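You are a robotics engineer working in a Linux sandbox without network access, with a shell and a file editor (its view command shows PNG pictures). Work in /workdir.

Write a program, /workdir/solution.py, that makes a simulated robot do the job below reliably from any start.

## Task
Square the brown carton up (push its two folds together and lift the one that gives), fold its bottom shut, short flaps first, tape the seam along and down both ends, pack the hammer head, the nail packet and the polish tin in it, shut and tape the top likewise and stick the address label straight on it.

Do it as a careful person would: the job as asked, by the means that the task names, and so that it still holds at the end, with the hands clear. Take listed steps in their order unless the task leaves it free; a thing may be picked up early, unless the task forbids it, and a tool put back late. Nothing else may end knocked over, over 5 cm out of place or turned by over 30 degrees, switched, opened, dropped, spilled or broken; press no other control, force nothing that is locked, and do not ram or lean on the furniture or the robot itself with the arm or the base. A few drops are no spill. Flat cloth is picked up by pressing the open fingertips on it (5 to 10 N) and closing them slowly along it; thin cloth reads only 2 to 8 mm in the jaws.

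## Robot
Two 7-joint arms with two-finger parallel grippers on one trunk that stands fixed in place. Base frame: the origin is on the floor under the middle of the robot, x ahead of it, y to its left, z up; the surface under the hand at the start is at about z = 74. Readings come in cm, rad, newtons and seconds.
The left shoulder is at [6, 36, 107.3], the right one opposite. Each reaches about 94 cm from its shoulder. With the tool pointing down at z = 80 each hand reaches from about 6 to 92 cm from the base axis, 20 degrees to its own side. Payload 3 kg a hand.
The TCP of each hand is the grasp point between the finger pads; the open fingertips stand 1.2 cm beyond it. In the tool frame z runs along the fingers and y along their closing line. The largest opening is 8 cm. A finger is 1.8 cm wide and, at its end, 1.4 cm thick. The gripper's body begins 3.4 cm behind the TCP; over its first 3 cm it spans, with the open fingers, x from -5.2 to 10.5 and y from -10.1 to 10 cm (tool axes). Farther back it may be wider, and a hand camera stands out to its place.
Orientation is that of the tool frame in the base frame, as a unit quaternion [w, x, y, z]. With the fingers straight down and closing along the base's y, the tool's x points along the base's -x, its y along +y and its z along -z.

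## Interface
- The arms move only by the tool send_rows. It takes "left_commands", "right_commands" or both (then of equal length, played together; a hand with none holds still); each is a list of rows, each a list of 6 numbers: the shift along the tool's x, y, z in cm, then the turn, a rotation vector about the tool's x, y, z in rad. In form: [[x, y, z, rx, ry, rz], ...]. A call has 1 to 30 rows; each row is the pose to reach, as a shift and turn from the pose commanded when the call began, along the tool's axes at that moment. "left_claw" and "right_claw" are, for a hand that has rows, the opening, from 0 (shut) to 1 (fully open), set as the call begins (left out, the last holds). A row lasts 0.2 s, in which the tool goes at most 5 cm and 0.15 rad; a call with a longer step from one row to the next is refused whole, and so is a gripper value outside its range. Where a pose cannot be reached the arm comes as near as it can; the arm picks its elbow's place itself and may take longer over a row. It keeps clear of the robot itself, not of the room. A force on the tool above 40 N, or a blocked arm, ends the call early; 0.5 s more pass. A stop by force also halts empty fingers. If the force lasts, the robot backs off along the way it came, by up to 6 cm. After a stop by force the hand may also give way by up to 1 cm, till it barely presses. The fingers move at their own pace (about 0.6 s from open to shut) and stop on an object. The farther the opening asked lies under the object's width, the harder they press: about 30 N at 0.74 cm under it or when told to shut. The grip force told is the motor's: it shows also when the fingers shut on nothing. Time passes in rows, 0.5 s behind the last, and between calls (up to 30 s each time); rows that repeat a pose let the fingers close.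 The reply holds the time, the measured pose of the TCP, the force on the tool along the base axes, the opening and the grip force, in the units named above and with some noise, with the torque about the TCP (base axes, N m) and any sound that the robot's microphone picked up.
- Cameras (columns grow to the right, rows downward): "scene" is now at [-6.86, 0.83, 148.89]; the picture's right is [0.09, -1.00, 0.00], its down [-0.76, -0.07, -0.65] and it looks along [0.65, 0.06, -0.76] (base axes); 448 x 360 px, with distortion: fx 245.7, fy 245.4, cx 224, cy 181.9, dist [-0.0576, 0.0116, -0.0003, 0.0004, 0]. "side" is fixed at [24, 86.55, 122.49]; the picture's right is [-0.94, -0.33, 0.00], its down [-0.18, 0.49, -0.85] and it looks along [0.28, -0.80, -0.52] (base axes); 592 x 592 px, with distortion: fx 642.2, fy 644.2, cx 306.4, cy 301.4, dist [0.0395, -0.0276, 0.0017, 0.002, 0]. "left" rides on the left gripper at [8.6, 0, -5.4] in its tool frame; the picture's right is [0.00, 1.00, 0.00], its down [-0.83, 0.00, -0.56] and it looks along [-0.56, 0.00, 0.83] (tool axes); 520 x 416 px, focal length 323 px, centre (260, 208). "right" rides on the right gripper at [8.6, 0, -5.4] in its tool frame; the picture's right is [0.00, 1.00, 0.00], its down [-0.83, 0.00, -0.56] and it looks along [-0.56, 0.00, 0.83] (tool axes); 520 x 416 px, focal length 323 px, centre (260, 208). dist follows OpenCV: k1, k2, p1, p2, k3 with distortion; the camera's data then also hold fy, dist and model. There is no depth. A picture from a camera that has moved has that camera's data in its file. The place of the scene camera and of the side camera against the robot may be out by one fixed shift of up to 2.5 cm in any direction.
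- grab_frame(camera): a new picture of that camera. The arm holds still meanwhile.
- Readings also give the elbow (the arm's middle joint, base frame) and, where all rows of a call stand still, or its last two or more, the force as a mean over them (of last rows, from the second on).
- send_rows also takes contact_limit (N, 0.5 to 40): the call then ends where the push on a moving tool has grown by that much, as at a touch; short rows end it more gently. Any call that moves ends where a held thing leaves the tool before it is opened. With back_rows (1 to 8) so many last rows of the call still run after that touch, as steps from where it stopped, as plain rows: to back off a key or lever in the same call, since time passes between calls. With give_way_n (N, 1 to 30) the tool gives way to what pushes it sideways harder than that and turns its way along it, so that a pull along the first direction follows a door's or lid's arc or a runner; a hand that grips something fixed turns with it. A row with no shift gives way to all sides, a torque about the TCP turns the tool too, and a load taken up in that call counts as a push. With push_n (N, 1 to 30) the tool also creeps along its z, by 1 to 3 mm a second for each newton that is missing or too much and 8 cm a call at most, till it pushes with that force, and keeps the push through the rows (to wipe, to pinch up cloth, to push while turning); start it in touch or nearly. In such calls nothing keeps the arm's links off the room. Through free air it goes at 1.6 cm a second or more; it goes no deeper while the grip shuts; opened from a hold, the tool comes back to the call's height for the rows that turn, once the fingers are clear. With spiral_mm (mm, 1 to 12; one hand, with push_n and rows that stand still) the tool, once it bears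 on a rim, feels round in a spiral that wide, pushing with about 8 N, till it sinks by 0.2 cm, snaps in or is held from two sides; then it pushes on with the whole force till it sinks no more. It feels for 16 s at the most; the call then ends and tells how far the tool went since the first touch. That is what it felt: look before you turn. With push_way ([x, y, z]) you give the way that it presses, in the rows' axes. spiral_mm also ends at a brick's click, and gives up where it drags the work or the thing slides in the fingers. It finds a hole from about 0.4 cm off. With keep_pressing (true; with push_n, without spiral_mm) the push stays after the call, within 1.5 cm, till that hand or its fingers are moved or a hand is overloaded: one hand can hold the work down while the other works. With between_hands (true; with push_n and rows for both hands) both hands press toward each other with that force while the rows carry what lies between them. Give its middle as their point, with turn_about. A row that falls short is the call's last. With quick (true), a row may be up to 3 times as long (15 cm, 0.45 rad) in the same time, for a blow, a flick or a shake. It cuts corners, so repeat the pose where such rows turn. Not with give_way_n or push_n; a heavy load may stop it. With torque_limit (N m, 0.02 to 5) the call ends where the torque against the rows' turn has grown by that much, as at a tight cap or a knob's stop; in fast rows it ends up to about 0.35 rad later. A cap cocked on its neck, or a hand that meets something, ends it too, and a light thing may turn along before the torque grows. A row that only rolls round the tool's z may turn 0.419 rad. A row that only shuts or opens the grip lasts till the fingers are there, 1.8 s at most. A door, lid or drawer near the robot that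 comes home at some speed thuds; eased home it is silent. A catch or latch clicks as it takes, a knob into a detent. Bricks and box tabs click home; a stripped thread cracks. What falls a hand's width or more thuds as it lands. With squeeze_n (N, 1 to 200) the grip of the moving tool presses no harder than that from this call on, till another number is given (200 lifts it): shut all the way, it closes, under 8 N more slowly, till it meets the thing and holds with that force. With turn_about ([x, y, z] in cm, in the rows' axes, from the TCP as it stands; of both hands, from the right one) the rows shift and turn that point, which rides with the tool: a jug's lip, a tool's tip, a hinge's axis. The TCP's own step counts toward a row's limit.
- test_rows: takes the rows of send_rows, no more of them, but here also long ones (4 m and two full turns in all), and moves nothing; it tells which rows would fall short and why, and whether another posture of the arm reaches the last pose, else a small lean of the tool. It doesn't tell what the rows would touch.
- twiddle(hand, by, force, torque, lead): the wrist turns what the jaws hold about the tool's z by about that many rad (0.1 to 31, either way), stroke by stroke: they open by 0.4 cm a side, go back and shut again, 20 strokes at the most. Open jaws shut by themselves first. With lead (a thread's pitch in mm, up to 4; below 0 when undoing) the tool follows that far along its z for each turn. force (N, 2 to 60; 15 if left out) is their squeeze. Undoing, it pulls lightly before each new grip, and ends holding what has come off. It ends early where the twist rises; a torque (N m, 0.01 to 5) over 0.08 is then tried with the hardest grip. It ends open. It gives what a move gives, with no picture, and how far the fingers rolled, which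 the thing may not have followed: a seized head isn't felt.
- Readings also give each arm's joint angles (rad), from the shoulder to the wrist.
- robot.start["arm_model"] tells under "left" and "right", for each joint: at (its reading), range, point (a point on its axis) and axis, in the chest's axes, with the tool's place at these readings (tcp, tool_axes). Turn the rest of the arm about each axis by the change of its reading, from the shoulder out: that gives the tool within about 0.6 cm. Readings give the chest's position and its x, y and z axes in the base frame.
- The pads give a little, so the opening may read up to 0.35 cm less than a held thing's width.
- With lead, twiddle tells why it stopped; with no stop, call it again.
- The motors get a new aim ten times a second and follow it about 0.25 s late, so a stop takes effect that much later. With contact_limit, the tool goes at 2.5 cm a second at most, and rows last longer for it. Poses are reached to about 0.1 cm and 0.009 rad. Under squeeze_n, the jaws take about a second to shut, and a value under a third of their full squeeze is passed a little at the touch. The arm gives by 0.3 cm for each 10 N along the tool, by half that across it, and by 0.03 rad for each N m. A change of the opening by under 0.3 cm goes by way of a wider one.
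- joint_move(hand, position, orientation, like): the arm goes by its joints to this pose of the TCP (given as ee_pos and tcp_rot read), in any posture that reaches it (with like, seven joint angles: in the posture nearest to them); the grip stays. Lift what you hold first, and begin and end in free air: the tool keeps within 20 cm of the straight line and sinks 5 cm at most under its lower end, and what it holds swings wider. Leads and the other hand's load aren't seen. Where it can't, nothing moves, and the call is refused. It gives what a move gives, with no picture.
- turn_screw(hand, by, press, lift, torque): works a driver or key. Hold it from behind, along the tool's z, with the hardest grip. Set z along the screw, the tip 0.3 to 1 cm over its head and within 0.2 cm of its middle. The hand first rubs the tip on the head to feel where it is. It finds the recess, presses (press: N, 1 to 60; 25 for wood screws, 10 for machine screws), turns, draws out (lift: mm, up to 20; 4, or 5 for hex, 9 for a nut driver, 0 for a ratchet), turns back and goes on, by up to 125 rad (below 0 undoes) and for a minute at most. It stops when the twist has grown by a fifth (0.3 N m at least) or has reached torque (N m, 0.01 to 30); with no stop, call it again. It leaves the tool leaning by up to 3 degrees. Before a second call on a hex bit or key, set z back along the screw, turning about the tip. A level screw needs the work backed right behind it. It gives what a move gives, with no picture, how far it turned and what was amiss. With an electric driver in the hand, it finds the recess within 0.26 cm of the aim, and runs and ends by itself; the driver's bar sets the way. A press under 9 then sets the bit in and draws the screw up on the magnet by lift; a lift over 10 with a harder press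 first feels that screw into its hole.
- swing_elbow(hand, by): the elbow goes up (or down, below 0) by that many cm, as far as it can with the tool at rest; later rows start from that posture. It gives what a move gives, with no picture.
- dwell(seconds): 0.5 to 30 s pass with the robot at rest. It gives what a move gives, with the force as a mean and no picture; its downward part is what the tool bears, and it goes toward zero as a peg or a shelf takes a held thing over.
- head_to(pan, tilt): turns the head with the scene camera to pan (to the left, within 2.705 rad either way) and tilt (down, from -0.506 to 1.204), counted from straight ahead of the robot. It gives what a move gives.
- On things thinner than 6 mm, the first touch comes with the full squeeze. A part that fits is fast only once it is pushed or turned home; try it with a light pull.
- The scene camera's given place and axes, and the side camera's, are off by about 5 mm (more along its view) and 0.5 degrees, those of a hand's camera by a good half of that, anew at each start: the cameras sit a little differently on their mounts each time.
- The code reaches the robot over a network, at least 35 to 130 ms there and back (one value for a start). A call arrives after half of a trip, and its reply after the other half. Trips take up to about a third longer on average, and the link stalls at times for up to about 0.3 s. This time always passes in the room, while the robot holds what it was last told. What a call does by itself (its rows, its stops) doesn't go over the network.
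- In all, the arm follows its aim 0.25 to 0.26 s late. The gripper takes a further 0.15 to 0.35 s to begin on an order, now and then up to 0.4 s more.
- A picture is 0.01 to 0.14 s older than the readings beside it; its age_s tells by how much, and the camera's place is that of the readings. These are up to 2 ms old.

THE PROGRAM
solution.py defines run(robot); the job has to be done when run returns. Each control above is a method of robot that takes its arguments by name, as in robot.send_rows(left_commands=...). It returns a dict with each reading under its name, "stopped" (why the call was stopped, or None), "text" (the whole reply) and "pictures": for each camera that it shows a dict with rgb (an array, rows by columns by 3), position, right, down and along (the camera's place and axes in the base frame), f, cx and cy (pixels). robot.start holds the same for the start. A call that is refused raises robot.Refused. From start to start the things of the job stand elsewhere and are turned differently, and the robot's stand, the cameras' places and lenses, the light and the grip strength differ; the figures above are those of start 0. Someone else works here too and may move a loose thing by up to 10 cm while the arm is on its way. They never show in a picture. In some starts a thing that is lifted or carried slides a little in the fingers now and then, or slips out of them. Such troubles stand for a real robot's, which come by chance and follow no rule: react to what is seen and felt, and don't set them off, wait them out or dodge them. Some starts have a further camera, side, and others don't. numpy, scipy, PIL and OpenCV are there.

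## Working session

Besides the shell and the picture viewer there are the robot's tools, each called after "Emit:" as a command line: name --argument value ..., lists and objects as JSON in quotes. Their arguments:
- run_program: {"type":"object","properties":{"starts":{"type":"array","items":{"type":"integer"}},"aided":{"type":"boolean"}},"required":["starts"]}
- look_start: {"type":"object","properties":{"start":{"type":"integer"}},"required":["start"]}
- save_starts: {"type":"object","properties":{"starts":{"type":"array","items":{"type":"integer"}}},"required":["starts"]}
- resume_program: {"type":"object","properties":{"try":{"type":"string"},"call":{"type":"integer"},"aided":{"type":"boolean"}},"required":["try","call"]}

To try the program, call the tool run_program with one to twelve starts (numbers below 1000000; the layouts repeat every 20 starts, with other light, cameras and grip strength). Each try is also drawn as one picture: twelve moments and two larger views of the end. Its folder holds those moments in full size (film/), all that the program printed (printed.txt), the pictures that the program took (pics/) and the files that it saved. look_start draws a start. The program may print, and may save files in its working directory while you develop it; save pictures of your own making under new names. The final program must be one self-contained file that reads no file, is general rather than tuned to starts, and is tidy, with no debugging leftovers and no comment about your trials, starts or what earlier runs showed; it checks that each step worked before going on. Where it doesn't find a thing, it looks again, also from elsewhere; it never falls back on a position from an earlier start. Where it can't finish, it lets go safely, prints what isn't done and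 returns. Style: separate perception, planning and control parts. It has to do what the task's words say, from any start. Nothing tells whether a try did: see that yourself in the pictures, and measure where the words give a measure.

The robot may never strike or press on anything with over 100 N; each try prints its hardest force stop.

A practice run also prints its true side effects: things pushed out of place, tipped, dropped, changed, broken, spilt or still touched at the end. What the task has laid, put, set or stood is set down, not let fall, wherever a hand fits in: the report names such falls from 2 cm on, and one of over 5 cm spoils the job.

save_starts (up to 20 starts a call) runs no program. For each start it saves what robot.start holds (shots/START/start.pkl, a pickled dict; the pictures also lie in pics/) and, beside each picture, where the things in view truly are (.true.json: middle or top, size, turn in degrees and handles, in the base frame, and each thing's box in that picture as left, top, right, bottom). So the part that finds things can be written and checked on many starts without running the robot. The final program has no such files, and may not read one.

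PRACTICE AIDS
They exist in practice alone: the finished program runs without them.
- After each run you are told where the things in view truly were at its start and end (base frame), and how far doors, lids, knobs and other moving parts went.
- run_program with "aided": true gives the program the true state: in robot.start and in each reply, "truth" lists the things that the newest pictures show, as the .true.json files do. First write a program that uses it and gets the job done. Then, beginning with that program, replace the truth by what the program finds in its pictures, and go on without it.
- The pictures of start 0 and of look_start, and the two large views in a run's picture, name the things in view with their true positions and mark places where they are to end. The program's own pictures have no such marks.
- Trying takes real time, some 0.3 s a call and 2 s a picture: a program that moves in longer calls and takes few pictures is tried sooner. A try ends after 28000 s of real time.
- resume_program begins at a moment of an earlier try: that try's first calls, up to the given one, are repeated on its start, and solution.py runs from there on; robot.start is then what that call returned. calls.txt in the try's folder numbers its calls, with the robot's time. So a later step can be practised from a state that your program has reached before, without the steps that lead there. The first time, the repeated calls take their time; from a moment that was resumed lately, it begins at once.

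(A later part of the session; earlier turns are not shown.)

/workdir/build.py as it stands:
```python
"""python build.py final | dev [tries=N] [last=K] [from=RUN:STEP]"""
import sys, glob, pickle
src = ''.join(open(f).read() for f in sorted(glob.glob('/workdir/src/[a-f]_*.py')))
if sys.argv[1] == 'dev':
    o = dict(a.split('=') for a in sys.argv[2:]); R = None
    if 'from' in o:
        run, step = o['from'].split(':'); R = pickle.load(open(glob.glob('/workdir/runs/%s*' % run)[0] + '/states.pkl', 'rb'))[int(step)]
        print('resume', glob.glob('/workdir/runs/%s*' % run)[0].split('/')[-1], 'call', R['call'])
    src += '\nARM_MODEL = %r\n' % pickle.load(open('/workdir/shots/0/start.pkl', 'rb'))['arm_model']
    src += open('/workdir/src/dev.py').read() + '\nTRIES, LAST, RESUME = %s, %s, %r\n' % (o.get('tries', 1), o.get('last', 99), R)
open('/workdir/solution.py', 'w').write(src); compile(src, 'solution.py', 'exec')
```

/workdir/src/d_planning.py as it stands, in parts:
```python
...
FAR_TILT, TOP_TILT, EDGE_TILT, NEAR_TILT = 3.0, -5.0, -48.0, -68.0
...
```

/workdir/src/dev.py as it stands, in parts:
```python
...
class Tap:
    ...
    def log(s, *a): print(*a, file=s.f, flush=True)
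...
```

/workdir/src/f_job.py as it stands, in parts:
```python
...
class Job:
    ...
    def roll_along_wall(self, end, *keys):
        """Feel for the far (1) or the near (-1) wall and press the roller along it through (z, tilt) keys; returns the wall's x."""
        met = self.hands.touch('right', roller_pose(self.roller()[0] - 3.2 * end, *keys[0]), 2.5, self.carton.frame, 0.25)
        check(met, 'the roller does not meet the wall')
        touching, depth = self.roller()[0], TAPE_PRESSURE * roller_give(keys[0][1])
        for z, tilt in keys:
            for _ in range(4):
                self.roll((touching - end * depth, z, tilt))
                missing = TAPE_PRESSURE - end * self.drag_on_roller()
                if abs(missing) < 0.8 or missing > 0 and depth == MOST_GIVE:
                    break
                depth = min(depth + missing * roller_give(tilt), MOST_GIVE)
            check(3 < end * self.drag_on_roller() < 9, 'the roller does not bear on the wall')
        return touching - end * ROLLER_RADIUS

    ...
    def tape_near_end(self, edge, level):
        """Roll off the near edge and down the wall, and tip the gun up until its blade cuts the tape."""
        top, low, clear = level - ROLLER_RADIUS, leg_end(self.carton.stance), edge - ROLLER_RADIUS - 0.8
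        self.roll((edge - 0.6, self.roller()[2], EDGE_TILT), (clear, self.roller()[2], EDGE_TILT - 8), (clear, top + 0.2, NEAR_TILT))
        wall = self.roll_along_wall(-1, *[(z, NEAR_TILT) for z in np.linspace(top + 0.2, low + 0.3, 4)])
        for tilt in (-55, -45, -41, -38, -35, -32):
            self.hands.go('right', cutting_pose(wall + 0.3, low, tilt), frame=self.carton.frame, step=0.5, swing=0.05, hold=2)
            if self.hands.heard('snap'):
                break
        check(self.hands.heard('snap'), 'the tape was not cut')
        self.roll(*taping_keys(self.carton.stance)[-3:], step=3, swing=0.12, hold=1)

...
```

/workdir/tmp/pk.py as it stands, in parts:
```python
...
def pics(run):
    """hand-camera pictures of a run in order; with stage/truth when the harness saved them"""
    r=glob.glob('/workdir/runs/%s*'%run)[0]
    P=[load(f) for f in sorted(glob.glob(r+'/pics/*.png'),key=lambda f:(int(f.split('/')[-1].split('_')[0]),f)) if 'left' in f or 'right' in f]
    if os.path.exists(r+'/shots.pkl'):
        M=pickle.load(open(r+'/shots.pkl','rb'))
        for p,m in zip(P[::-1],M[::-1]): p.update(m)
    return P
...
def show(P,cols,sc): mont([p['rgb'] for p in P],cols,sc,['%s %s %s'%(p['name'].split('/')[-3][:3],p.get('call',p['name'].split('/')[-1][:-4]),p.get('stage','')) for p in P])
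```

Emit:
run_program --starts '[0,5,3]' --aided true

```text
start 0: the program ran to its end; ended at 412 s after 136 calls; force stops 0; side effects: order carton back bottom is still touched; order gun is still touched; picture: runs/048_start0/film.png
truly, at the start (base frame, cm): brown carton middle [51.0, 19.0, 74.2], turned -90.0 degrees; hammer head middle [41.1, 45.2, 75.5], turned -103.0 degrees; brown carton inside top [47.0, 19.0, 81.3], turned -90.0 degrees; nail packet middle [50.7, 35.5, 75.4], turned -49.0 degrees; polish tin middle [45.3, -30.5, 75.6], turned -61.0 degrees; address label middle [61.3, 43.0, 81.5], turned -90.0 degrees; brown carton back top flap middle [59.1, 5.0, 75.1], turned to 0.0 degrees (shut 90.0, open 0.0); brown carton back wall middle [51.0, 5.0, 75.1], turned to 178.0 degrees (shut 90.0, open 0.0); red tape gun middle [57.4, -16.6, 76.9], turned 10.0 degrees; brown carton back bottom flap middle [42.9, 5.0, 75.1], turned to 0.0 degrees (shut 90.0, open 0.0); brown carton front top flap middle [59.1, 19.0, 74.2], turned to 0.0 degrees (shut 90.0, open 0.0); brown carton left top flap middle [58.7, 22.0, 74.8], turned to 0.0 degrees (shut 90.0, open 0.0); brown carton left wall middle [51.0, 22.0, 74.8], turned to 2.0 degrees (shut 90.0, open 0.0); brown carton left bottom flap middle [43.3, 22.0, 74.8], turned to 0.0 degrees (shut 90.0, open 0.0); brown carton front bottom flap middle [42.9, 19.0, 74.2], turned to 0.0 degrees (shut 90.0, open 0.0); label feeder middle [65.1, 43.0, 77.7], turned -90.0 degrees
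truly, at the end (base frame, cm): brown carton middle [53.7, 5.4, 85.6], turned 6.0 degrees; hammer head middle [41.1, 45.2, 75.5], turned -103.0 degrees; brown carton inside top [53.0, 12.6, 89.6], turned 6.0 degrees; nail packet middle [48.5, 44.1, 75.4], turned -49.0 degrees; polish tin middle [45.3, -30.5, 75.6], turned -61.0 degrees; address label middle [61.3, 43.0, 81.5], turned -90.0 degrees; brown carton back bottom flap middle [53.2, 16.2, 90.2], turned to 90.6 degrees (shut 90.0, open 0.0); brown carton back wall middle [52.8, 19.8, 85.6], turned to 92.7 degrees (shut 90.0, open 0.0); red tape gun middle [38.9, 13.2, 103.2], turned 8.0 degrees; brown carton right bottom flap middle [59.9, 13.5, 89.3], turned to 97.5 degrees (shut 90.0, open 0.0); brown carton left bottom flap middle [46.7, 11.8, 89.4], turned to 96.8 degrees (shut 90.0, open 0.0); brown carton front bottom flap middle [53.3, 9.0, 90.2], turned to 90.4 degrees (shut 90.0, open 0.0); brown carton left wall middle [43.1, 11.6, 85.6], turned to 87.3 degrees (shut 90.0, open 0.0); brown carton back top flap middle [52.9, 19.7, 77.5], turned to 1.8 degrees (shut 90.0, open 0.0); brown carton left top flap middle [43.1, 11.6, 77.9], turned to 0.0 degrees (shut 90.0, open 0.0); brown carton front top flap middle [53.7, 5.4, 77.5], turned to 0.0 degrees (shut 90.0, open 0.0)
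truly, parts that move: brown carton back top flap turns from 90 (shut) to 0 (open) degrees: 0 at the start, 0 to 1.8 on the way, 1.8 at the end; brown carton back wall turns from 90 (shut) to 0 (open) degrees: 178 at the start, 45 to 178 on the way, 92.7 at the end; brown carton back bottom flap turns from 90 (shut) to 0 (open) degrees: 0 at the start, -0.2 to 90.6 on the way, 90.6 at the end; brown carton front top flap turns from 90 (shut) to 0 (open) degrees: 0 at the start, 0 to 1.2 on the way, 0 at the end; brown carton left top flap turns from 90 (shut) to 0 (open) degrees: 0 at the start, 0 to 0 on the way, 0 at the end; brown carton left wall turns from 90 (shut) to 0 (open) degrees: 2 at the start, 2 to 135 on the way, 87.3 at the end; brown carton left bottom flap turns from 90 (shut) to 0 (open) degrees: 0 at the start, 0 to 159.6 on the way, 96.8 at the end; brown carton front bottom flap turns from 90 (shut) to 0 (open) degrees: 0 at the start, 0 to 90.5 on the way, 90.4 at the end
call 136, shut and tape the bottom: the tape was not cut

start 5: the program ran to its end; ended at 370 s after 117 calls; force stops 1, the hardest at 43 N; side effects: order carton back bottom is still touched; order gun is still touched; picture: runs/048_start5/film.png
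truly, at the start (base frame, cm): brown carton middle [56.0, 24.0, 74.2], turned -90.0 degrees; hammer head middle [73.4, 35.5, 75.5], turned -160.0 degrees; brown carton inside top [52.0, 24.0, 81.3], turned -90.0 degrees; nail packet middle [56.1, 49.8, 75.4], turned 142.0 degrees; polish tin middle [55.4, -30.3, 75.6], turned -51.0 degrees; address label middle [66.3, 48.0, 81.5], turned -90.0 degrees; brown carton left bottom flap middle [48.2, 27.0, 74.8], turned to 0.0 degrees (shut 90.0, open 0.0); brown carton back bottom flap middle [47.9, 10.0, 75.1], turned to 0.0 degrees (shut 90.0, open 0.0); brown carton front bottom flap middle [47.9, 24.0, 74.2], turned to 0.0 degrees (shut 90.0, open 0.0); brown carton left wall middle [56.0, 27.0, 74.8], turned to 2.0 degrees (shut 90.0, open 0.0); brown carton back wall middle [56.0, 10.0, 75.1], turned to 178.0 degrees (shut 90.0, open 0.0); label feeder middle [70.1, 48.0, 77.7], turned -90.0 degrees; brown carton left top flap middle [63.7, 27.0, 74.8], turned to 0.0 degrees (shut 90.0, open 0.0); brown carton back top flap middle [64.1, 10.0, 75.1], turned to 0.0 degrees (shut 90.0, open 0.0); brown carton front top flap middle [64.1, 24.0, 74.2], turned to 0.0 degrees (shut 90.0, open 0.0); red tape gun middle [62.4, -11.6, 76.9], turned 10.0 degrees
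truly, at the end (base frame, cm): brown carton middle [58.6, 10.3, 85.7], turned 14.0 degrees; hammer head middle [73.4, 35.5, 75.5], turned -160.0 degrees; nail packet middle [56.1, 49.8, 75.4], turned 142.0 degrees; polish tin middle [55.4, -30.3, 75.6], turned -51.0 degrees; address label middle [66.3, 48.0, 81.5], turned -90.0 degrees; brown carton back bottom flap middle [56.6, 20.9, 90.2], turned to 90.6 degrees (shut 90.0, open 0.0); red tape gun middle [36.6, 17.0, 101.5], turned -2.0 degrees; brown carton back wall middle [55.8, 24.4, 85.6], turned to 92.5 degrees (shut 90.0, open 0.0); brown carton left bottom flap middle [50.7, 15.7, 89.5], turned to 94.5 degrees (shut 90.0, open 0.0); brown carton front bottom flap middle [57.7, 13.8, 90.2], turned to 90.4 degrees (shut 90.0, open 0.0); brown carton right bottom flap middle [63.6, 19.0, 89.4], turned to 96.7 degrees (shut 90.0, open 0.0); brown carton left wall middle [47.3, 15.0, 85.6], turned to 87.5 degrees (shut 90.0, open 0.0); brown carton back top flap middle [55.8, 24.3, 77.5], turned to 1.1 degrees (shut 90.0, open 0.0); brown carton left top flap middle [47.3, 15.0, 77.9], turned to 0.0 degrees (shut 90.0, open 0.0); brown carton front top flap middle [58.5, 10.3, 77.5], turned to 0.8 degrees (shut 90.0, open 0.0); label feeder middle [70.1, 48.0, 77.7], turned -90.0 degrees
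truly, parts that move: brown carton left bottom flap turns from 90 (shut) to 0 (open) degrees: 0 at the start, 0 to 155.5 on the way, 94.5 at the end; brown carton back bottom flap turns from 90 (shut) to 0 (open) degrees: 0 at the start, -0.1 to 90.6 on the way, 90.6 at the end; brown carton front bottom flap turns from 90 (shut) to 0 (open) degrees: 0 at the start, 0 to 90.5 on the way, 90.4 at the end; brown carton left wall turns from 90 (shut) to 0 (open) degrees: 2 at the start, 2 to 135 on the way, 87.5 at the end; brown carton back wall turns from 90 (shut) to 0 (open) degrees: 178 at the start, 45 to 178 on the way, 92.5 at the end; brown carton left top flap turns from 90 (shut) to 0 (open) degrees: 0 at the start, 0 to 0 on the way, 0 at the end; brown carton back top flap turns from 90 (shut) to 0 (open) degrees: 0 at the start, -0.2 to 1.9 on the way, 1.1 at the end; brown carton front top flap turns from 90 (shut) to 0 (open) degrees: 0 at the start, -0.1 to 1.4 on the way, 0.8 at the end
call 117, shut and tape the bottom: a move was stopped (stopped in row 4 (right hand): the force on the tool passed its limit at 43 N (the readings are from after the stop); the commanded pose is now the measured one)

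start 3: the program ran to its end; ended at 407 s after 132 calls; force stops 1, the hardest at 42 N; side effects: order carton back bottom is still touched; order gun is still touched; picture: runs/048_start3/film.png
truly, at the start (base frame, cm): brown carton middle [53.9, 8.7, 74.2], turned -58.0 degrees; hammer head middle [56.1, 37.5, 75.5], turned 76.0 degrees; brown carton inside top [50.5, 6.6, 81.3], turned -58.0 degrees; nail packet middle [43.3, 29.8, 75.4], turned -48.0 degrees; polish tin middle [42.1, -49.7, 75.6], turned -179.0 degrees; address label middle [62.7, 34.2, 81.5], turned -90.0 degrees; label feeder middle [66.5, 34.3, 77.7], turned -90.0 degrees; brown carton left top flap middle [58.8, 15.3, 74.8], turned to 0.0 degrees (shut 90.0, open 0.0); brown carton back bottom flap middle [54.3, -7.5, 75.1], turned to 0.0 degrees (shut 90.0, open 0.0); brown carton right bottom flap middle [56.3, -9.8, 74.4], turned to -0.0 degrees (shut 90.0, open 0.0); brown carton front top flap middle [60.8, 13.0, 74.2], turned to 0.0 degrees (shut 90.0, open 0.0); brown carton back wall middle [61.3, -3.2, 75.1], turned to 178.0 degrees (shut 90.0, open 0.0); brown carton left wall middle [52.3, 11.2, 74.8], turned to 2.0 degrees (shut 90.0, open 0.0); red tape gun middle [57.4, -26.6, 76.9], turned 10.0 degrees; brown carton right wall middle [62.9, -5.8, 74.4], turned to 2.0 degrees (shut 90.0, open 0.0); brown carton front bottom flap middle [47.0, 4.4, 74.2], turned to 0.0 degrees (shut 90.0, open 0.0)
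truly, at the end (base frame, cm): brown carton middle [57.8, -2.2, 85.6], turned 8.0 degrees; hammer head middle [56.1, 37.5, 75.5], turned 76.0 degrees; brown carton inside top [56.8, 4.9, 89.6], turned 8.0 degrees; nail packet middle [46.8, 35.8, 75.4], turned -48.0 degrees; polish tin middle [42.1, -49.7, 75.6], turned -179.0 degrees; address label middle [62.7, 34.2, 81.5], turned -90.0 degrees; brown carton back bottom flap middle [56.9, 8.6, 90.2], turned to 90.5 degrees (shut 90.0, open 0.0); brown carton back wall middle [56.4, 12.1, 85.6], turned to 92.4 degrees (shut 90.0, open 0.0); red tape gun middle [36.3, 7.1, 101.3], turned -12.0 degrees; brown carton left bottom flap middle [50.5, 3.9, 89.5], turned to 94.7 degrees (shut 90.0, open 0.0); brown carton right bottom flap middle [63.6, 6.0, 89.5], turned to 95.8 degrees (shut 90.0, open 0.0); brown carton front bottom flap middle [57.3, 1.4, 90.2], turned to 90.4 degrees (shut 90.0, open 0.0); brown carton left wall middle [47.0, 3.6, 85.6], turned to 87.6 degrees (shut 90.0, open 0.0); brown carton back top flap middle [56.4, 12.0, 77.5], turned to 1.6 degrees (shut 90.0, open 0.0); brown carton right wall middle [67.2, 6.4, 85.6], turned to 87.6 degrees (shut 90.0, open 0.0); brown carton left top flap middle [47.0, 3.6, 77.9], turned to 0.2 degrees (shut 90.0, open 0.0)
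truly, parts that move: brown carton left top flap turns from 90 (shut) to 0 (open) degrees: 0 at the start, 0 to 0.3 on the way, 0.2 at the end; brown carton back bottom flap turns from 90 (shut) to 0 (open) degrees: 0 at the start, -0.1 to 90.5 on the way, 90.5 at the end; brown carton right bottom flap turns from 90 (shut) to 0 (open) degrees: -0 at the start, -0 to 157.1 on the way, 95.8 at the end; brown carton front top flap turns from 90 (shut) to 0 (open) degrees: 0 at the start, 0 to 1.4 on the way, 0.6 at the end; brown carton back wall turns from 90 (shut) to 0 (open) degrees: 178 at the start, 45 to 178 on the way, 92.4 at the end; brown carton left wall turns from 90 (shut) to 0 (open) degrees: 2 at the start, 2 to 135 on the way, 87.6 at the end; brown carton right wall turns from 90 (shut) to 0 (open) degrees: 2 at the start, 2 to 135 on the way, 87.6 at the end; brown carton front bottom flap turns from 90 (shut) to 0 (open) degrees: 0 at the start, 0 to 90.5 on the way, 90.4 at the end
call 132, shut and tape the bottom: a move was stopped (stopped in row 4 (right hand): the force on the tool passed its limit at 42 N (the readings are from after the stop); the commanded pose is now the measured one)
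```

```bash
cd /workdir && sed -n '/found tape gun/,$p' runs/048_start0/log.txt | sed -n '/^== 6/,$p;' | head -0; awk '/^== 6/{f=1} f' runs/048_start0/log.txt | sed -n '22,200p' | sed -E 's/L\[-7.[0-9] [^R]*R/R/' | cut -c1-200
```

```text
97 s6 send   L[-6.9 -0.1 17.6] F[-4.1 -1.3 17.2] T0.24 w6.34 R[16.9 -0. 29.5] F[0.8 0.1 -3.7] T0.09 w2.18  
98 s6 send c  L[-6.9 -0.1 17.6] F[-4.2 -0.4 18.1] T0.24 w6.34 R[15.4 -0. 29.6] F[0.7 -0.3 -2.7] T0.10 w2.18 stopped in row 9 (right hand): the force on the tool changed by as much as was asked; the co
99 s6 send   L[-6.9 -0.1 17.6] F[-3.6 -0.3 18.6] T0.21 w6.34 R[14.9 -0.1 29.7] F[4.2 -0.1 -4.6] T0.77 w2.22  ['heard: rip']
100 s6 send   L[-6.9 -0.1 17.6] F[-3.9 0.1 17.7] T0.21 w6.34 R[14.7 -0.1 29.7] F[5.5 1.1 -2.9] T0.88 w2.23  
101 s6 send   L[-6.9 -0.1 17.6] F[-4.  0.3 17.1] T0.21 w6.34 R[14.7 -0.1 30.9] F[3.7 -0.3 -4.3] T0.65 w2.24  ['heard: rip']
102 s6 send   L[-6.9 -0.1 17.6] F[-3.5 0.2 16.6] T0.25 w6.34 R[14.6 -0.1 31. ] F[5.5 0.7 -3.8] T0.82 w2.28  
103 s6 send   L[-6.9 -0.1 17.6] F[-3.4 0.3 17.5] T0.23 w6.34 R[14.5 -0. 32.3] F[5.8 0.4 -4.3] T0.78 w2.28  
104 s6 send   L[-6.9 -0.1 17.6] F[-3.1 -0.4 17.6] T0.20 w6.33 R[12. -0. 33.9] F[5.3 -0.2 -4.5] T0.72 w2.29  ['heard: rip']
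105 s6 send   L[-6.9 -0.1 17.6] F[-3.2 -0.9 17.1] T0.23 w6.33 R[11.9 -0. 36.3] F[1.3 -1. -4.1] T0.11 w2.21  
106 s6 send   L[-6.9 -0.1 17.6] F[-2.8 0.4 16.7] T0.22 w6.33 R[11.3 -0. 36. ] F[-0.5 -0.1 -4.5] T0.11 w2.21  
107 s6 send p  L[-6.9 -0.1 17.6] F[-2.7 -0.3 17.4] T0.23 w6.33 R[11.3 -0. 35.7] F[0.7 0.3 4. ] T0.13 w2.21  ['heard: rip']
108 s6 send p  L[-6.9 -0.1 17.6] F[-1.9 -0.6 17.1] T0.20 w6.33 R[9.3 -0. 35.7] F[0.7 -0.1 3. ] T0.08 w2.21  ['heard: rip']
      near: hands 1.2 fixed 20.3
109 s6 send p  L[-6.9 -0.1 17.6] F[-2.7 -1.3 18. ] T0.22 w6.33 R[6.8 -0. 35.7] F[0.9 -0.3 3.1] T0.13 w2.21  ['heard: rip']
      near: hands 1.0 fixed 9.8
110 s6 send   L[-0.  6.3 17.9] F[-0.6 0.8 -0.4] T0.04 w6.37 R[6.8 0. 35.7] F[0.9 -0.  3.5] T0.25 w2.21  
111 s6 send p  L[-0.  6.2 17.8] F[-4.6 0.8 16. ] T0.13 w6.37  
112 s6 send p  L[-0.  6.2 17.8] F[-3.7 -0.4 14.8] T0.13 w6.37 R[-5.9 -0.1 35.6] F[0.6 0.2 2.5] T0.24 w2.21  ['heard: rip, rip, rip, rip, rip']
113 s6 send p  L[-0.  6.2 17.8] F[-3.3 0.3 15.1] T0.11 w6.37 R[-19.9 -0.1 32. ] F[0.8 -0.2 2. ] T0.60 w2.21  ['heard: rip, rip, rip']
114 s6 send p  L[0.  6.2 17.8] F[-2.6 0.1 15. ] T0.11 w6.37 R[-20.3 -0.1 31.9] F[-0.6 -1.1 3.6] T0.51 w2.21  
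115 s6 send   L[0.  6.2 17.8] F[-2.6 -0.6 15.2] T0.11 w6.37 R[-28.  -0.1 26.6] F[0.3 -0. -4.5] T0.29 w2.21  ['heard: rip']
116 s6 send c  L[0.  6.2 17.8] F[-3.  0.2 15.6] T0.12 w6.37 R[-26.8 -0.1 26.6] F[-1.3 0.1 -2.3] T0.16 w2.21 stopped in row 7 (right hand): the force on the tool changed by as much as was asked; the co
117 s6 send   L[0.1 6.2 17.8] F[-0.7 -0.5 13.8] T0.10 w6.37 R[-26.7  0.1 26.6] F[-8.2 -0.3 3.4] T0.10 w2.21  
118 s6 send   L[0.1 6.2 17.8] F[-1.6 -1. 15.4] T0.13 w6.37 R[-26.7  0.1 26.6] F[-3.3 0.6 0.7] T0.16 w2.21  
119 s6 send   L[0.1 6.2 17.8] F[0.1 -0.4 15. ] T0.12 w6.37 R[-26.7  0.1 26.6] F[-3.6 -0.5 1.3] T0.11 w2.21  
120 s6 send   L[0.1 6.2 17.8] F[0.4 -0. 14.8] T0.14 w6.37 R[-26.7  0.1 26.6] F[-8.5 -0.7 3.5] T0.10 w2.21  
121 s6 send   L[0.1 6.2 17.8] F[-0.3 -0.3 14.3] T0.10 w6.37 R[-26.9  0.2 25.3] F[-7.9 0.8 7.2] T0.90 w2.31  
122 s6 send   L[0.1 6.2 17.8] F[1.2 -0.1 14.4] T0.14 w6.37 R[-26.9  0.2 25.3] F[-5.4 0.6 6.4] T0.92 w2.30  
123 s6 send   L[0.2 6.2 17.8] F[3.8 0.3 15.7] T0.15 w6.39 R[-27.3  0.1 23.9] F[-13.5 -1.2  8.7] T0.92 w2.48  
124 s6 send   L[0.2 6.2 17.8] F[3.1 -0.5 16.9] T0.18 w6.39 R[-27.3  0.2 23.8] F[-3.7 0.6 4. ] T0.98 w2.49  
125 s6 send   L[0.2 6.2 17.8] F[2.7 0.3 15.6] T0.16 w6.39 R[-27.3  0.2 23.8] F[-3.3 -0.3 4.3] T0.97 w2.49  
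126 s6 send   L[0.2 6.2 17.8] F[3.6 -0.2 15.9] T0.16 w6.39 R[-27.3  0.1 23.8] F[-7. -0.2 6.1] T0.96 w2.49  
127 s6 send   L[0.2 6.2 17.8] F[4. -0.1 16.5] T0.16 w6.39 R[-27.6  0.1 22.4] F[-13.4 -0.9  7.1] T1.03 w2.66  
128 s6 send   L[0.2 6.2 17.8] F[2.8 -0.5 13.4] T0.11 w6.39 R[-27.8  0.1 22.3] F[-3.9 1.9 4.6] T1.07 w2.67  
129 s6 send   L[0.2 6.2 17.8] F[2.4 -1.8 14.2] T0.14 w6.39 R[-27.7  0.1 22.3] F[-6.2 1.9 4.6] T1.10 w2.67  
130 s6 send   L[0.2 6.2 17.8] F[2.6 -0.5 13.8] T0.14 w6.39 R[-27.7  0.1 22.3] F[-4.3 0.7 5.2] T1.10 w2.67  
131 s6 send   L[0.3 6.3 17.7] F[4.7 1.8 14.9] T0.13 w6.39 R[-23.8  0.1 25.3] F[-1.4 -0.1 8.7] T1.62 w2.78  
132 s6 send   L[0.3 6.3 17.7] F[3.4 0.6 16.1] T0.13 w6.39 R[-21.3  0.  27.5] F[-1.1 -0.6 11.2] T1.87 w2.93  
133 s6 send   L[0.3 6.3 17.7] F[4.2 1.5 15.1] T0.17 w6.39 R[-20.3  0.1 28.3] F[-1.1 -0.8 11. ] T1.93 w2.93  
134 s6 send   L[0.3 6.3 17.7] F[4.3 0.9 15.1] T0.11 w6.39 R[-19.7  0.1 28.8] F[-2.3 -1.1 13.8] T2.08 w2.94  
135 s6 send   L[0.3 6.3 17.7] F[3.7 1.9 15.4] T0.12 w6.39 R[-18.8  0.1 29.3] F[-2.3 -1.3 14.8] T2.19 w2.99  
136 s6 send   L[0.3 6.3 17.7] F[3.5 0.5 15.1] T0.11 w6.39 R[-18.2  0.1 29.7] F[-2.4 -2.2 17. ] T2.33 w3.07  
   TROUBLE the tape was not cut ['shut_and_tape', 'tape_near_end', 'check']
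```

```bash
cd /workdir && cat > tmp/lg.sh <<'E'
#!/bin/bash
# lg.sh RUN_start from-step [to-step]
awk -v a="$2" -v b="${3:-99}" '/^== /{f=($2>=a && $2<=b)} f' /workdir/runs/$1/log.txt | grep -v ' picture ' | sed -E "s/stopped in row [0-9]+ \(([a-z])[a-z]+ hand\): the force on the tool changed[^[]*(\[[^]]*\])?/TOUCH/; s/the force on the tool passed its limit/FORCE/; s/ \(the readings are from after.*//; s/ send / /; s/  +/ /g; s/heard: //" | cut -c1-${W:-170}
E
chmod +x tmp/lg.sh; for s in 5 3; do tmp/lg.sh 048_start$s 6 | sed -E 's/L\[[^R]*R\[/R[/' | grep -v near: | sed -n '17,46p'; done; tmp/lg.sh 048_start3 1 5 | grep -E "found|carton|near|LIM|reach"
```

```text
88 s6 R[ 5.3 -30.9 29.2] F[-0.6 -0.1 -3.9] T0.30 w2.20 
89 s6 R[16.9 0.1 29.4] F[-0.3 0.7 -3.8] T0.07 w2.20 
90 s6 c R[15.7 0. 29.5] F[1.8 -0.3 -4.8] T0.14 w2.20 TOUCH
91 s6 R[15.3 -0.1 29.6] F[5.9 0. -4. ] T1.04 w2.21 
92 s6 R[15.3 -0.1 30.8] F[6. 0.9 -4.9] T1.04 w2.21 ['rip']
93 s6 R[15.2 -0.1 32.1] F[6.1 1.3 -4.6] T1.08 w2.21 
94 s6 R[12.7 -0.1 33.7] F[4.8 0.5 -4. ] T0.93 w2.21 ['rip']
95 s6 R[12.1 0. 36.1] F[0.3 0.1 -4.2] T0.10 w2.20 
96 s6 R[11.7 0. 35.9] F[-0.1 -0.3 -3.4] T0.10 w2.20 
97 s6 p R[11.7 0. 35.7] F[0.2 0.1 3.1] T0.12 w2.20 ['rip']
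98 s6 p R[9.4 0.1 35.7] F[0.7 0. 3.1] T0.14 w2.20 ['rip']
99 s6 p R[6.9 0. 35.7] F[0.5 -0.1 3.1] T0.11 w2.20 ['rip']
100 s6 R[6.9 0.1 35.7] F[-1. -0.7 4.4] T0.31 w2.20 
101 s6 p R[6.9 0.1 35.7] F[-0.5 0.1 3.9] T0.24 w2.20 
102 s6 p R[-5.8 -0. 35.5] F[1.5 -0.1 4.4] T0.26 w2.20 ['rip, rip, rip, rip, rip']
103 s6 p R[-19.9 -0. 31.8] F[0.9 -1. 2.5] T0.60 w2.20 ['rip, rip, rip']
104 s6 p R[-19.9 -0.1 31.9] F[-0.4 -0. 2.6] T0.42 w2.20 
105 s6 R[-27.5 -0. 26.6] F[0.6 0.3 -3.7] T0.26 w2.20 ['rip']
106 s6 c R[-26.7 -0.1 26.5] F[-1.5 0.3 -3.1] T0.25 w2.20 TOUCH
107 s6 R[-26.4 0.1 26.7] F[-5.2 -0.1 1.5] T0.13 w2.20 
108 s6 R[-26.7 0.3 25.6] F[-14.5 -0.8 11.6] T1.09 w2.24 
109 s6 R[-26.9 0.2 25.5] F[-4.8 0.3 8. ] T1.09 w2.24 
110 s6 R[-27.3 0.3 24.2] F[-15.2 0.3 12.2] T1.30 w2.38 
111 s6 R[-27.5 0.2 24. ] F[-6.3 -0.3 7.9] T1.40 w2.39 
112 s6 R[-27.6 0.2 24. ] F[-5.3 0.2 6.5] T1.38 w2.39 
113 s6 R[-27.9 0.2 22.6] F[-10.8 -0.3 8.9] T1.55 w2.57 
114 s6 R[-28. 0.1 22.5] F[-5.4 0.5 7.6] T1.49 w2.57 
115 s6 R[-24.4 0.3 25.8] F[-17. -1.5 15.9] T1.36 w2.68 
116 s6 R[-22.1 0.3 28.2] F[-24. -4.5 26.6] T1.65 w2.68 
117 s6 R[-20.8 0.3 28.8] F[-0.1 0.5 -5.7] T0.22 w2.25 stopped in row 4 (right hand): FORCE at 43 N
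97 s6 R[ 4.5 -33.6 29.1] F[-0.3 -0.4 -4.2] T0.29 w2.18 
98 s6 R[16.9 0.2 29.8] F[0.6 -0.6 -4.2] T0.05 w2.18 
99 s6 c R[15.6 0.1 29.5] F[0.8 -0.3 -4.7] T0.07 w2.18 TOUCH
100 s6 R[15.3 -0. 29.7] F[5. 0.8 -3.1] T0.86 w2.22 
101 s6 R[15.3 -0. 31. ] F[3.8 0.5 -4.6] T0.77 w2.21 ['rip']
102 s6 R[15.1 -0. 31. ] F[5.2 0.5 -3.4] T0.85 w2.23 
103 s6 R[15.1 0. 32.4] F[5.1 0.7 -4.4] T0.81 w2.23 
104 s6 R[12.5 -0. 33.9] F[4.7 -0.2 -4.1] T0.68 w2.23 ['rip']
105 s6 R[12.1 0. 36.3] F[-0.3 0.4 -3.2] T0.11 w2.19 
106 s6 R[11.6 0.1 35.9] F[0.4 -0.1 -4.1] T0.10 w2.19 
107 s6 p R[11.6 0.1 35.8] F[0.6 0.9 3.9] T0.16 w2.19 ['rip']
108 s6 p R[9.3 0.1 35.8] F[0.6 0.3 3.4] T0.17 w2.19 ['rip']
109 s6 p R[6.8 0.1 35.8] F[1. -0.3 2.4] T0.14 w2.19 ['rip']
110 s6 R[6.8 0.1 35.8] F[0.9 0.7 3.6] T0.17 w2.19 
111 s6 p R[6.8 0.1 35.8] F[0.9 0. 3.7] T0.15 w2.19 
112 s6 p R[-5.9 0. 35.7] F[1.1 -0.3 3.7] T0.21 w2.19 ['rip, rip, rip, rip, rip']
113 s6 p R[-20. 0. 32.] F[0.3 -0.3 1.4] T0.44 w2.19 ['rip']
114 s6 p R[-20. -0. 32.] F[-1. -0.7 3.6] T0.44 w2.19 
115 s6 R[-27.7 -0. 26.8] F[0.2 -0.7 -4.2] T0.26 w2.19 
116 s6 c R[-26.8 0.1 26.8] F[-0.7 -0.7 -2.4] T0.17 w2.19 TOUCH
117 s6 R[-26.6 -0. 26.7] F[-2.1 0.1 0.3] T0.14 w2.19 
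118 s6 R[-26.4 -0.1 26.8] F[-4.1 0.1 2.7] T0.22 w2.19 
119 s6 R[-26.4 -0.1 26.7] F[-6.2 -0.8 4.5] T0.28 w2.19 
120 s6 R[-26.4 -0.1 26.7] F[-6. -1.3 4. ] T0.29 w2.19 
121 s6 R[-26.9 0. 25.5] F[-13.5 -1.7 10. ] T0.85 w2.25 
122 s6 R[-27. -0.1 25.4] F[-5. 0. 6.2] T0.92 w2.26 
123 s6 R[-27.4 0. 23.9] F[-13.6 -1.3 9.1] T0.95 w2.44 
124 s6 R[-27.4 -0. 23.7] F[-3.9 -1.4 5.1] T1.16 w2.47 
125 s6 R[-27.4 -0. 23.8] F[-5.1 -0.8 6.2] T1.11 w2.47 
126 s6 R[-27.7 0. 22.4] F[-14.6 -1.5 8.5] T1.17 w2.63 
== 1 lay the flat carton in a free place site None
 found nail packet (43.3,29.7,131.6) [([43.3, 29.8], -48.0, 0)]
 near: hands 11.3 fixed 1.4
 found nail packet (46.8,35.8,131.7) [([46.8, 35.8], -48.0, 0)]
 found brown carton (57.8,2.5,32.0) 
 found brown carton (45.5,6.1,-8.4) 
 found brown carton (45.5,6.1,-8.4) 
== 2 square the carton up site (45.0,6.0,-7.5)
 carton (44.9,2.7,-8.1) [83.] true (44.9,2.9,-10.6) bbf=0 btf=0 bw=97 fbf=0 ftf=0 lbf=0 ltf=0 lw=83 rbf=0 rtf=-0 rw=83
== 3 stand the carton on its top site (45.0,6.0,-7.5)
 carton (48.7,2.5,-96.7) [5. 2. 2.] true (48.6,2.5,-97.6) bbf=0 btf=0 bw=91 fbf=0 ftf=0 lbf=0 ltf=0 lw=89 rbf=0 rtf=-0 rw=89
 carton (48.9,2.5,-96.6) [ 2. -0. 106.] true (48.8,2.5,-96.4) bbf=0 btf=1 bw=90 fbf=0 ftf=0 lbf=95 ltf=0 lw=90 rbf=96 rtf=-0 rw=90
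== 5 turn the seam into reach site (45.0,6.0,-7.5)
 carton (53.8,5.0,-7.4) [ 2. -0. 110.] true (53.8,5.0,-7.6) bbf=-0 btf=0 bw=93 fbf=0 ftf=0 lbf=95 ltf=0 lw=87 rbf=95 rtf=-0 rw=87
```

```bash
cd /workdir && python - <<'E'
p='src/f_job.py'; s=open(p).read()
s=s.replace("""(clear, top + 0.2, NEAR_TILT))
        wall = self.roll_along_wall(-1, *[(z, NEAR_TILT) for z in np.linspace(top + 0.2, low + 0.3, 4)])
""","""(clear, top - 1.4, NEAR_TILT))
        wall = self.roll_along_wall(-1, *[(z, NEAR_TILT) for z in (top - 1.4, top - 0.7, low + 2, low + 0.3)])
""")
s=s.replace("abs(missing) < 0.8 or","abs(missing) < 1.0 or")
open(p,'w').write(s)
E
python build.py dev
```

```text
(no output)
```

Emit:
run_program --starts '[0,3]' --aided true

```text
start 0: the program ran to its end; ended at 430 s after 145 calls; force stops 0; side effects: none; picture: runs/049_start0/film.png
truly, at the start (base frame, cm): brown carton middle [51.0, 19.0, 74.2], turned -90.0 degrees; hammer head middle [41.1, 45.2, 75.5], turned -103.0 degrees; brown carton inside top [47.0, 19.0, 81.3], turned -90.0 degrees; nail packet middle [50.7, 35.5, 75.4], turned -49.0 degrees; polish tin middle [45.3, -30.5, 75.6], turned -61.0 degrees; address label middle [61.3, 43.0, 81.5], turned -90.0 degrees; brown carton back top flap middle [59.1, 5.0, 75.1], turned to 0.0 degrees (shut 90.0, open 0.0); brown carton back wall middle [51.0, 5.0, 75.1], turned to 178.0 degrees (shut 90.0, open 0.0); red tape gun middle [57.4, -16.6, 76.9], turned 10.0 degrees; brown carton back bottom flap middle [42.9, 5.0, 75.1], turned to 0.0 degrees (shut 90.0, open 0.0); brown carton front top flap middle [59.1, 19.0, 74.2], turned to 0.0 degrees (shut 90.0, open 0.0); brown carton left top flap middle [58.7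, 22.0, 74.8], turned to 0.0 degrees (shut 90.0, open 0.0); brown carton left wall middle [51.0, 22.0, 74.8], turned to 2.0 degrees (shut 90.0, open 0.0); brown carton left bottom flap middle [43.3, 22.0, 74.8], turned to 0.0 degrees (shut 90.0, open 0.0); brown carton front bottom flap middle [42.9, 19.0, 74.2], turned to 0.0 degrees (shut 90.0, open 0.0); label feeder middle [65.1, 43.0, 77.7], turned -90.0 degrees
truly, at the end (base frame, cm): brown carton middle [53.4, 5.3, 85.6], turned 6.0 degrees; hammer head middle [41.1, 45.2, 75.5], turned -103.0 degrees; brown carton inside top [52.7, 12.4, 89.6], turned 6.0 degrees; nail packet middle [48.5, 44.1, 75.4], turned -49.0 degrees; polish tin middle [45.3, -30.5, 75.6], turned -61.0 degrees; address label middle [61.3, 43.0, 81.5], turned -90.0 degrees; brown carton left bottom flap middle [46.4, 11.6, 89.5], turned to 95.8 degrees (shut 90.0, open 0.0); brown carton back bottom flap middle [52.9, 16.1, 90.2], turned to 90.5 degrees (shut 90.0, open 0.0); brown carton left wall middle [42.8, 11.4, 85.6], turned to 87.5 degrees (shut 90.0, open 0.0); brown carton front bottom flap middle [53.0, 8.8, 90.2], turned to 90.4 degrees (shut 90.0, open 0.0); brown carton back wall middle [52.5, 19.6, 85.6], turned to 92.5 degrees (shut 90.0, open 0.0); brown carton right bottom flap middle [59.6, 13.2, 89.4], turned to 97.0 degrees (shut 90.0, open 0.0); brown carton left top flap middle [42.8, 11.4, 77.9], turned to 0.0 degrees (shut 90.0, open 0.0); brown carton right wall middle [63.1, 13.5, 85.6], turned to 87.5 degrees (shut 90.0, open 0.0); brown carton front top flap middle [53.4, 5.3, 77.5], turned to 0.8 degrees (shut 90.0, open 0.0); brown carton back top flap middle [52.5, 19.6, 77.5], turned to 0.9 degrees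 (shut 90.0, open 0.0)
truly, parts that move: brown carton back top flap turns from 90 (shut) to 0 (open) degrees: 0 at the start, -0.1 to 0.9 on the way, 0.9 at the end; brown carton back wall turns from 90 (shut) to 0 (open) degrees: 178 at the start, 45 to 178 on the way, 92.5 at the end; brown carton back bottom flap turns from 90 (shut) to 0 (open) degrees: 0 at the start, -0.1 to 90.5 on the way, 90.5 at the end; brown carton front top flap turns from 90 (shut) to 0 (open) degrees: 0 at the start, -0.2 to 1 on the way, 0.8 at the end; brown carton left top flap turns from 90 (shut) to 0 (open) degrees: 0 at the start, 0 to 0 on the way, 0 at the end; brown carton left wall turns from 90 (shut) to 0 (open) degrees: 2 at the start, 2 to 135 on the way, 87.5 at the end; brown carton left bottom flap turns from 90 (shut) to 0 (open) degrees: 0 at the start, 0 to 158 on the way, 95.8 at the end; brown carton front bottom flap turns from 90 (shut) to 0 (open) degrees: 0 at the start, 0 to 90.5 on the way, 90.4 at the end
tape 1.0 [np.float64(4.5), np.float64(0.5)]
call 145, shut and tape the bottom: the tape does not run along the seam and down both ends

start 3: the program ran to its end; ended at 416 s after 139 calls; force stops 0; side effects: none; picture: runs/049_start3/film.png
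truly, at the start (base frame, cm): brown carton middle [53.9, 8.7, 74.2], turned -58.0 degrees; hammer head middle [56.1, 37.5, 75.5], turned 76.0 degrees; brown carton inside top [50.5, 6.6, 81.3], turned -58.0 degrees; nail packet middle [43.3, 29.8, 75.4], turned -48.0 degrees; polish tin middle [42.1, -49.7, 75.6], turned -179.0 degrees; address label middle [62.7, 34.2, 81.5], turned -90.0 degrees; label feeder middle [66.5, 34.3, 77.7], turned -90.0 degrees; brown carton left top flap middle [58.8, 15.3, 74.8], turned to 0.0 degrees (shut 90.0, open 0.0); brown carton back bottom flap middle [54.3, -7.5, 75.1], turned to 0.0 degrees (shut 90.0, open 0.0); brown carton right bottom flap middle [56.3, -9.8, 74.4], turned to -0.0 degrees (shut 90.0, open 0.0); brown carton front top flap middle [60.8, 13.0, 74.2], turned to 0.0 degrees (shut 90.0, open 0.0); brown carton back wall middle [61.3, -3.2, 75.1], turned to 178.0 degrees (shut 90.0, open 0.0); brown carton left wall middle [52.3, 11.2, 74.8], turned to 2.0 degrees (shut 90.0, open 0.0); red tape gun middle [57.4, -26.6, 76.9], turned 10.0 degrees; brown carton right wall middle [62.9, -5.8, 74.4], turned to 2.0 degrees (shut 90.0, open 0.0); brown carton front bottom flap middle [47.0, 4.4, 74.2], turned to 0.0 degrees (shut 90.0, open 0.0)
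truly, at the end (base frame, cm): brown carton middle [51.6, -1.5, 85.6], turned 1.0 degrees; hammer head middle [56.1, 37.5, 75.5], turned 76.0 degrees; brown carton inside top [51.5, 5.7, 89.6], turned 1.0 degrees; nail packet middle [46.8, 35.8, 75.4], turned -49.0 degrees; polish tin middle [42.1, -49.7, 75.6], turned -179.0 degrees; address label middle [62.7, 34.2, 81.5], turned -90.0 degrees; brown carton left bottom flap middle [45.2, 5.5, 89.4], turned to 96.4 degrees (shut 90.0, open 0.0); brown carton back bottom flap middle [52.0, 9.3, 90.2], turned to 90.4 degrees (shut 90.0, open 0.0); brown carton left wall middle [41.6, 5.6, 85.6], turned to 87.8 degrees (shut 90.0, open 0.0); brown carton front bottom flap middle [51.6, 2.1, 90.2], turned to 90.4 degrees (shut 90.0, open 0.0); brown carton back wall middle [52.0, 12.9, 85.6], turned to 92.2 degrees (shut 90.0, open 0.0); brown carton right bottom flap middle [58.4, 5.9, 89.5], turned to 95.0 degrees (shut 90.0, open 0.0); brown carton left top flap middle [41.6, 5.6, 77.9], turned to 0.2 degrees (shut 90.0, open 0.0); brown carton right wall middle [62.0, 5.8, 85.6], turned to 87.8 degrees (shut 90.0, open 0.0); brown carton front top flap middle [51.6, -1.4, 77.5], turned to 1.2 degrees (shut 90.0, open 0.0); brown carton back top flap middle [52.0, 12.8, 77.5], turned to 1.4 degrees (shut 90.0, open 0.0)
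truly, parts that move: brown carton left top flap turns from 90 (shut) to 0 (open) degrees: 0 at the start, 0 to 0.3 on the way, 0.2 at the end; brown carton back bottom flap turns from 90 (shut) to 0 (open) degrees: 0 at the start, -0.3 to 90.5 on the way, 90.4 at the end; brown carton right bottom flap turns from 90 (shut) to 0 (open) degrees: -0 at the start, -0 to 156.8 on the way, 95 at the end; brown carton front top flap turns from 90 (shut) to 0 (open) degrees: 0 at the start, 0 to 2.2 on the way, 1.2 at the end; brown carton back wall turns from 90 (shut) to 0 (open) degrees: 178 at the start, 45 to 178 on the way, 92.2 at the end; brown carton left wall turns from 90 (shut) to 0 (open) degrees: 2 at the start, 2 to 135 on the way, 87.8 at the end; brown carton right wall turns from 90 (shut) to 0 (open) degrees: 2 at the start, 2 to 135 on the way, 87.8 at the end; brown carton front bottom flap turns from 90 (shut) to 0 (open) degrees: 0 at the start, 0 to 90.6 on the way, 90.4 at the end
tape 0.8461538461538461 [np.float64(4.5), np.float64(0.25)]
call 139, shut and tape the bottom: the tape does not run along the seam and down both ends
```

```bash
cd /workdir && tmp/lg.sh 049_start0 6 | sed -E 's/s6 (. )?L\[[^R]*R\[/s6 \1R[/' | sed -n '/^11[4-9]/,$p'
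```

```text
114 s6 p R[11.4 -0. 35.8] F[1. 0.2 2.2] T0.12 w2.19 ['rip']
115 s6 p R[9.3 -0. 35.8] F[1.1 -0.1 2.3] T0.09 w2.19 ['rip']
 near: hands 1.2 fixed 20.1
116 s6 p R[6.8 -0. 35.8] F[0.3 0.6 3.6] T0.15 w2.19 ['rip']
 near: hands 1.0 fixed 9.8
117 s6 R[6.8 -0. 35.8] F[0.8 0.2 2.5] T0.20 w2.19 
118 s6 p R[6.8 -0. 35.8] F[0. 0.5 3.4] T0.17 w2.19 
119 s6 p R[-6. -0. 35.6] F[1.3 -0.4 3.5] T0.25 w2.19 ['rip, rip, rip, rip, rip']
120 s6 p R[-20.3 -0.1 31.9] F[-0. -0.8 2.3] T0.54 w2.19 ['rip, rip, rip']
121 s6 p R[-20.2 -0.1 31.9] F[-1.2 -0.9 3. ] T0.47 w2.19 
122 s6 R[-27.8 -0.1 25. ] F[-0.1 -0.8 -3.4] T0.29 w2.19 ['rip']
123 s6 R[-27.9 -0.1 25.1] F[-0.2 0.4 -3.7] T0.28 w2.19 
124 s6 c R[-27.3 -0.1 25. ] F[-0.7 0.4 -4.3] T0.40 w2.19 TOUCH
125 s6 R[-27.1 0. 24.8] F[-5. -0.8 -4. ] T0.73 w2.19 
126 s6 R[-27.1 0. 25.5] F[-4.6 -0.2 -4.6] T0.74 w2.24 
127 s6 R[-27.1 0. 23.6] F[-3.2 -0.4 -4.4] T0.62 w2.24 
128 s6 R[-27. 0. 23.7] F[-5.5 0.7 -3.1] T0.80 w2.24 
129 s6 R[-27.1 0.1 22. ] F[-5.4 0.5 -4.4] T0.66 w2.24 
130 s6 R[-24.4 0. 24.8] F[-3.3 -0.2 -3.8] T0.58 w2.24 
131 s6 R[-21.9 0.1 26.8] F[-0.8 -0.3 -4.3] T0.43 w2.24 
132 s6 R[-20.9 0.1 27.5] F[-4.3 -0.4 -3.8] T0.71 w2.24 ['snap']
133 s6 R[1.1 -4. 38.1] F[0.1 -0.4 -3.8] T0.15 w2.19 
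134 s6 R[ 0.5 -31.9 5.1] F[-0. -0.1 -4.1] T0.27 w2.19 
135 s6 c R[ 0.7 -31.9 2.9] F[-0.6 -0.1 -3.5] T0.13 w2.19 TOUCH
136 s6 R[ 0.6 -31.9 2.9] F[0.5 -0. -0.3] T0.03 w3.37 
137 s6 R[ 0.6 -31.9 17. ] F[0.4 0.2 0.5] T0.04 w3.37 
138 s6 L[0. 8.1 21.1] F[-0.4 -0.5 0.2] T0.03 w6.40 
139 s6 R[ 8.4 -15.6 32.6] F[-0.3 -0.8 0.4] T0.01 w7.98 
 carton (53.4,12.3,4.9) [110. 90. 91.] true (53.0,12.5,3.6) bbf=90 btf=1 bw=92 fbf=90 ftf=1 lbf=96 ltf=0 lw=88 rbf=97 rtf=0 rw=88
142 s6 R[17.3 -10.7 28. ] F[0.3 0.6 -0.6] T0.04 w7.98 
144 s6 R[-16.3 -9.4 30. ] F[-0.1 0.3 -0.3] T0.03 w7.98 
 NOTE tape 1.0 [np.float64(4.5), np.float64(0.5)]
 TROUBLE the tape does not run along the seam and down both ends ['shut_and_tape', 'check']
```

```bash
cd /workdir && python - <<'E'
import sys; sys.path.insert(0,'tmp')
from pk import *
show(pics('049_start0')[-4:]+pics('049_start3')[-4:],4,0.9)
E
tmp/lg.sh 049_start3 6 | sed -E 's/s6 (. )?L\[[^R]*R\[/s6 \1R[/' | sed -n '/^10[5-9]/,$p' | grep -v near
```

```text
105 s6 R[15. -0. 32.2] F[5.5 0.7 -3.5] T0.92 w2.23 
106 s6 R[12.6 -0.1 33.9] F[4.6 0.8 -3.8] T0.83 w2.25 ['rip']
107 s6 R[12.1 0. 36.2] F[-0.3 -0. -4.1] T0.08 w2.19 
108 s6 R[11.6 0.1 35.9] F[0.4 -0.5 -2.4] T0.13 w2.19 
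109 s6 p R[11.7 0. 35.9] F[0.2 0.3 2.9] T0.17 w2.19 ['rip']
110 s6 p R[9.4 -0. 35.9] F[1. 0.5 4.4] T0.12 w2.19 ['rip']
111 s6 p R[6.8 0. 35.9] F[0.7 -0. 3. ] T0.14 w2.19 ['rip']
112 s6 R[6.8 0.1 35.9] F[-0.4 0.2 3.8] T0.25 w2.19 
113 s6 p R[6.8 0.1 35.9] F[0.3 -0.1 3.1] T0.19 w2.19 
114 s6 p R[-6. 0. 35.7] F[1.6 -0.2 3.7] T0.25 w2.19 ['rip, rip, rip, rip, rip']
115 s6 p R[-20. 0. 32.] F[0.4 -0.2 2. ] T0.50 w2.19 ['rip, rip']
116 s6 p R[-19.9 0. 32.1] F[-0.9 0.3 3.6] T0.44 w2.19 
117 s6 R[-27.6 -0. 25.2] F[-0.2 0.3 -4.1] T0.27 w2.19 
118 s6 R[-27.6 -0. 25.2] F[-0.7 -0.2 -3.7] T0.30 w2.19 
119 s6 c R[-27.1 -0.1 25. ] F[-0.8 1. -5.1] T0.38 w2.19 TOUCH
120 s6 R[-27.1 0. 25. ] F[-4.8 0.9 -4. ] T0.84 w2.19 
121 s6 R[-27. 0.1 25.7] F[-5.7 0. -3.6] T0.81 w2.19 
122 s6 R[-27.1 0. 23.7] F[-4. -0.8 -4.1] T0.70 w2.19 
123 s6 R[-27. -0. 23.7] F[-5.9 -0. -3.7] T0.80 w2.19 
124 s6 R[-27. 0.1 22. ] F[-5.2 0.4 -3.7] T0.75 w2.19 
125 s6 R[-24.4 0.1 24.9] F[-3.4 -1. -3.5] T0.56 w2.22 
126 s6 R[-21.8 0.1 27. ] F[-3.8 0.3 -4.2] T0.79 w2.22 ['snap']
127 s6 R[1. -3.6 38.2] F[0.5 -0.1 -4.6] T0.19 w2.17 
128 s6 R[ 6.6 -34.5 5.2] F[-0.1 0.9 -4. ] T0.29 w2.17 
129 s6 c R[ 6.4 -34.4 3.1] F[-0.9 0.1 -3.7] T0.16 w2.17 TOUCH
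130 s6 R[ 6.4 -34.5 3.1] F[-0.9 0.2 0.2] T0.05 w3.42 
131 s6 R[ 6.4 -34.4 17.1] F[0.7 0.2 -0.2] T0.03 w3.42 
132 s6 L[0.1 8.4 21.1] F[-0.1 0.6 0.2] T0.04 w6.42 
133 s6 R[10.6 -14.9 32.5] F[-0.1 0.6 0.2] T0.05 w7.99 
 carton (52.0,5.5,-0.8) [108. 92. 92.] true (51.8,5.7,-1.6) bbf=90 btf=1 bw=92 fbf=90 ftf=1 lbf=96 ltf=0 lw=88 rbf=95 rtf=0 rw=88
136 s6 R[16.9 -11. 28. ] F[0.9 -0.3 -0.4] T0.03 w7.99 
138 s6 R[-16.2 -9.6 29.9] F[1.3 1.7 0.1] T0.06 w7.99 
 NOTE tape 0.8461538461538461 [np.float64(4.5), np.float64(0.25)]
 TROUBLE the tape does not run along the seam and down both ends ['shut_and_tape', 'check']
```

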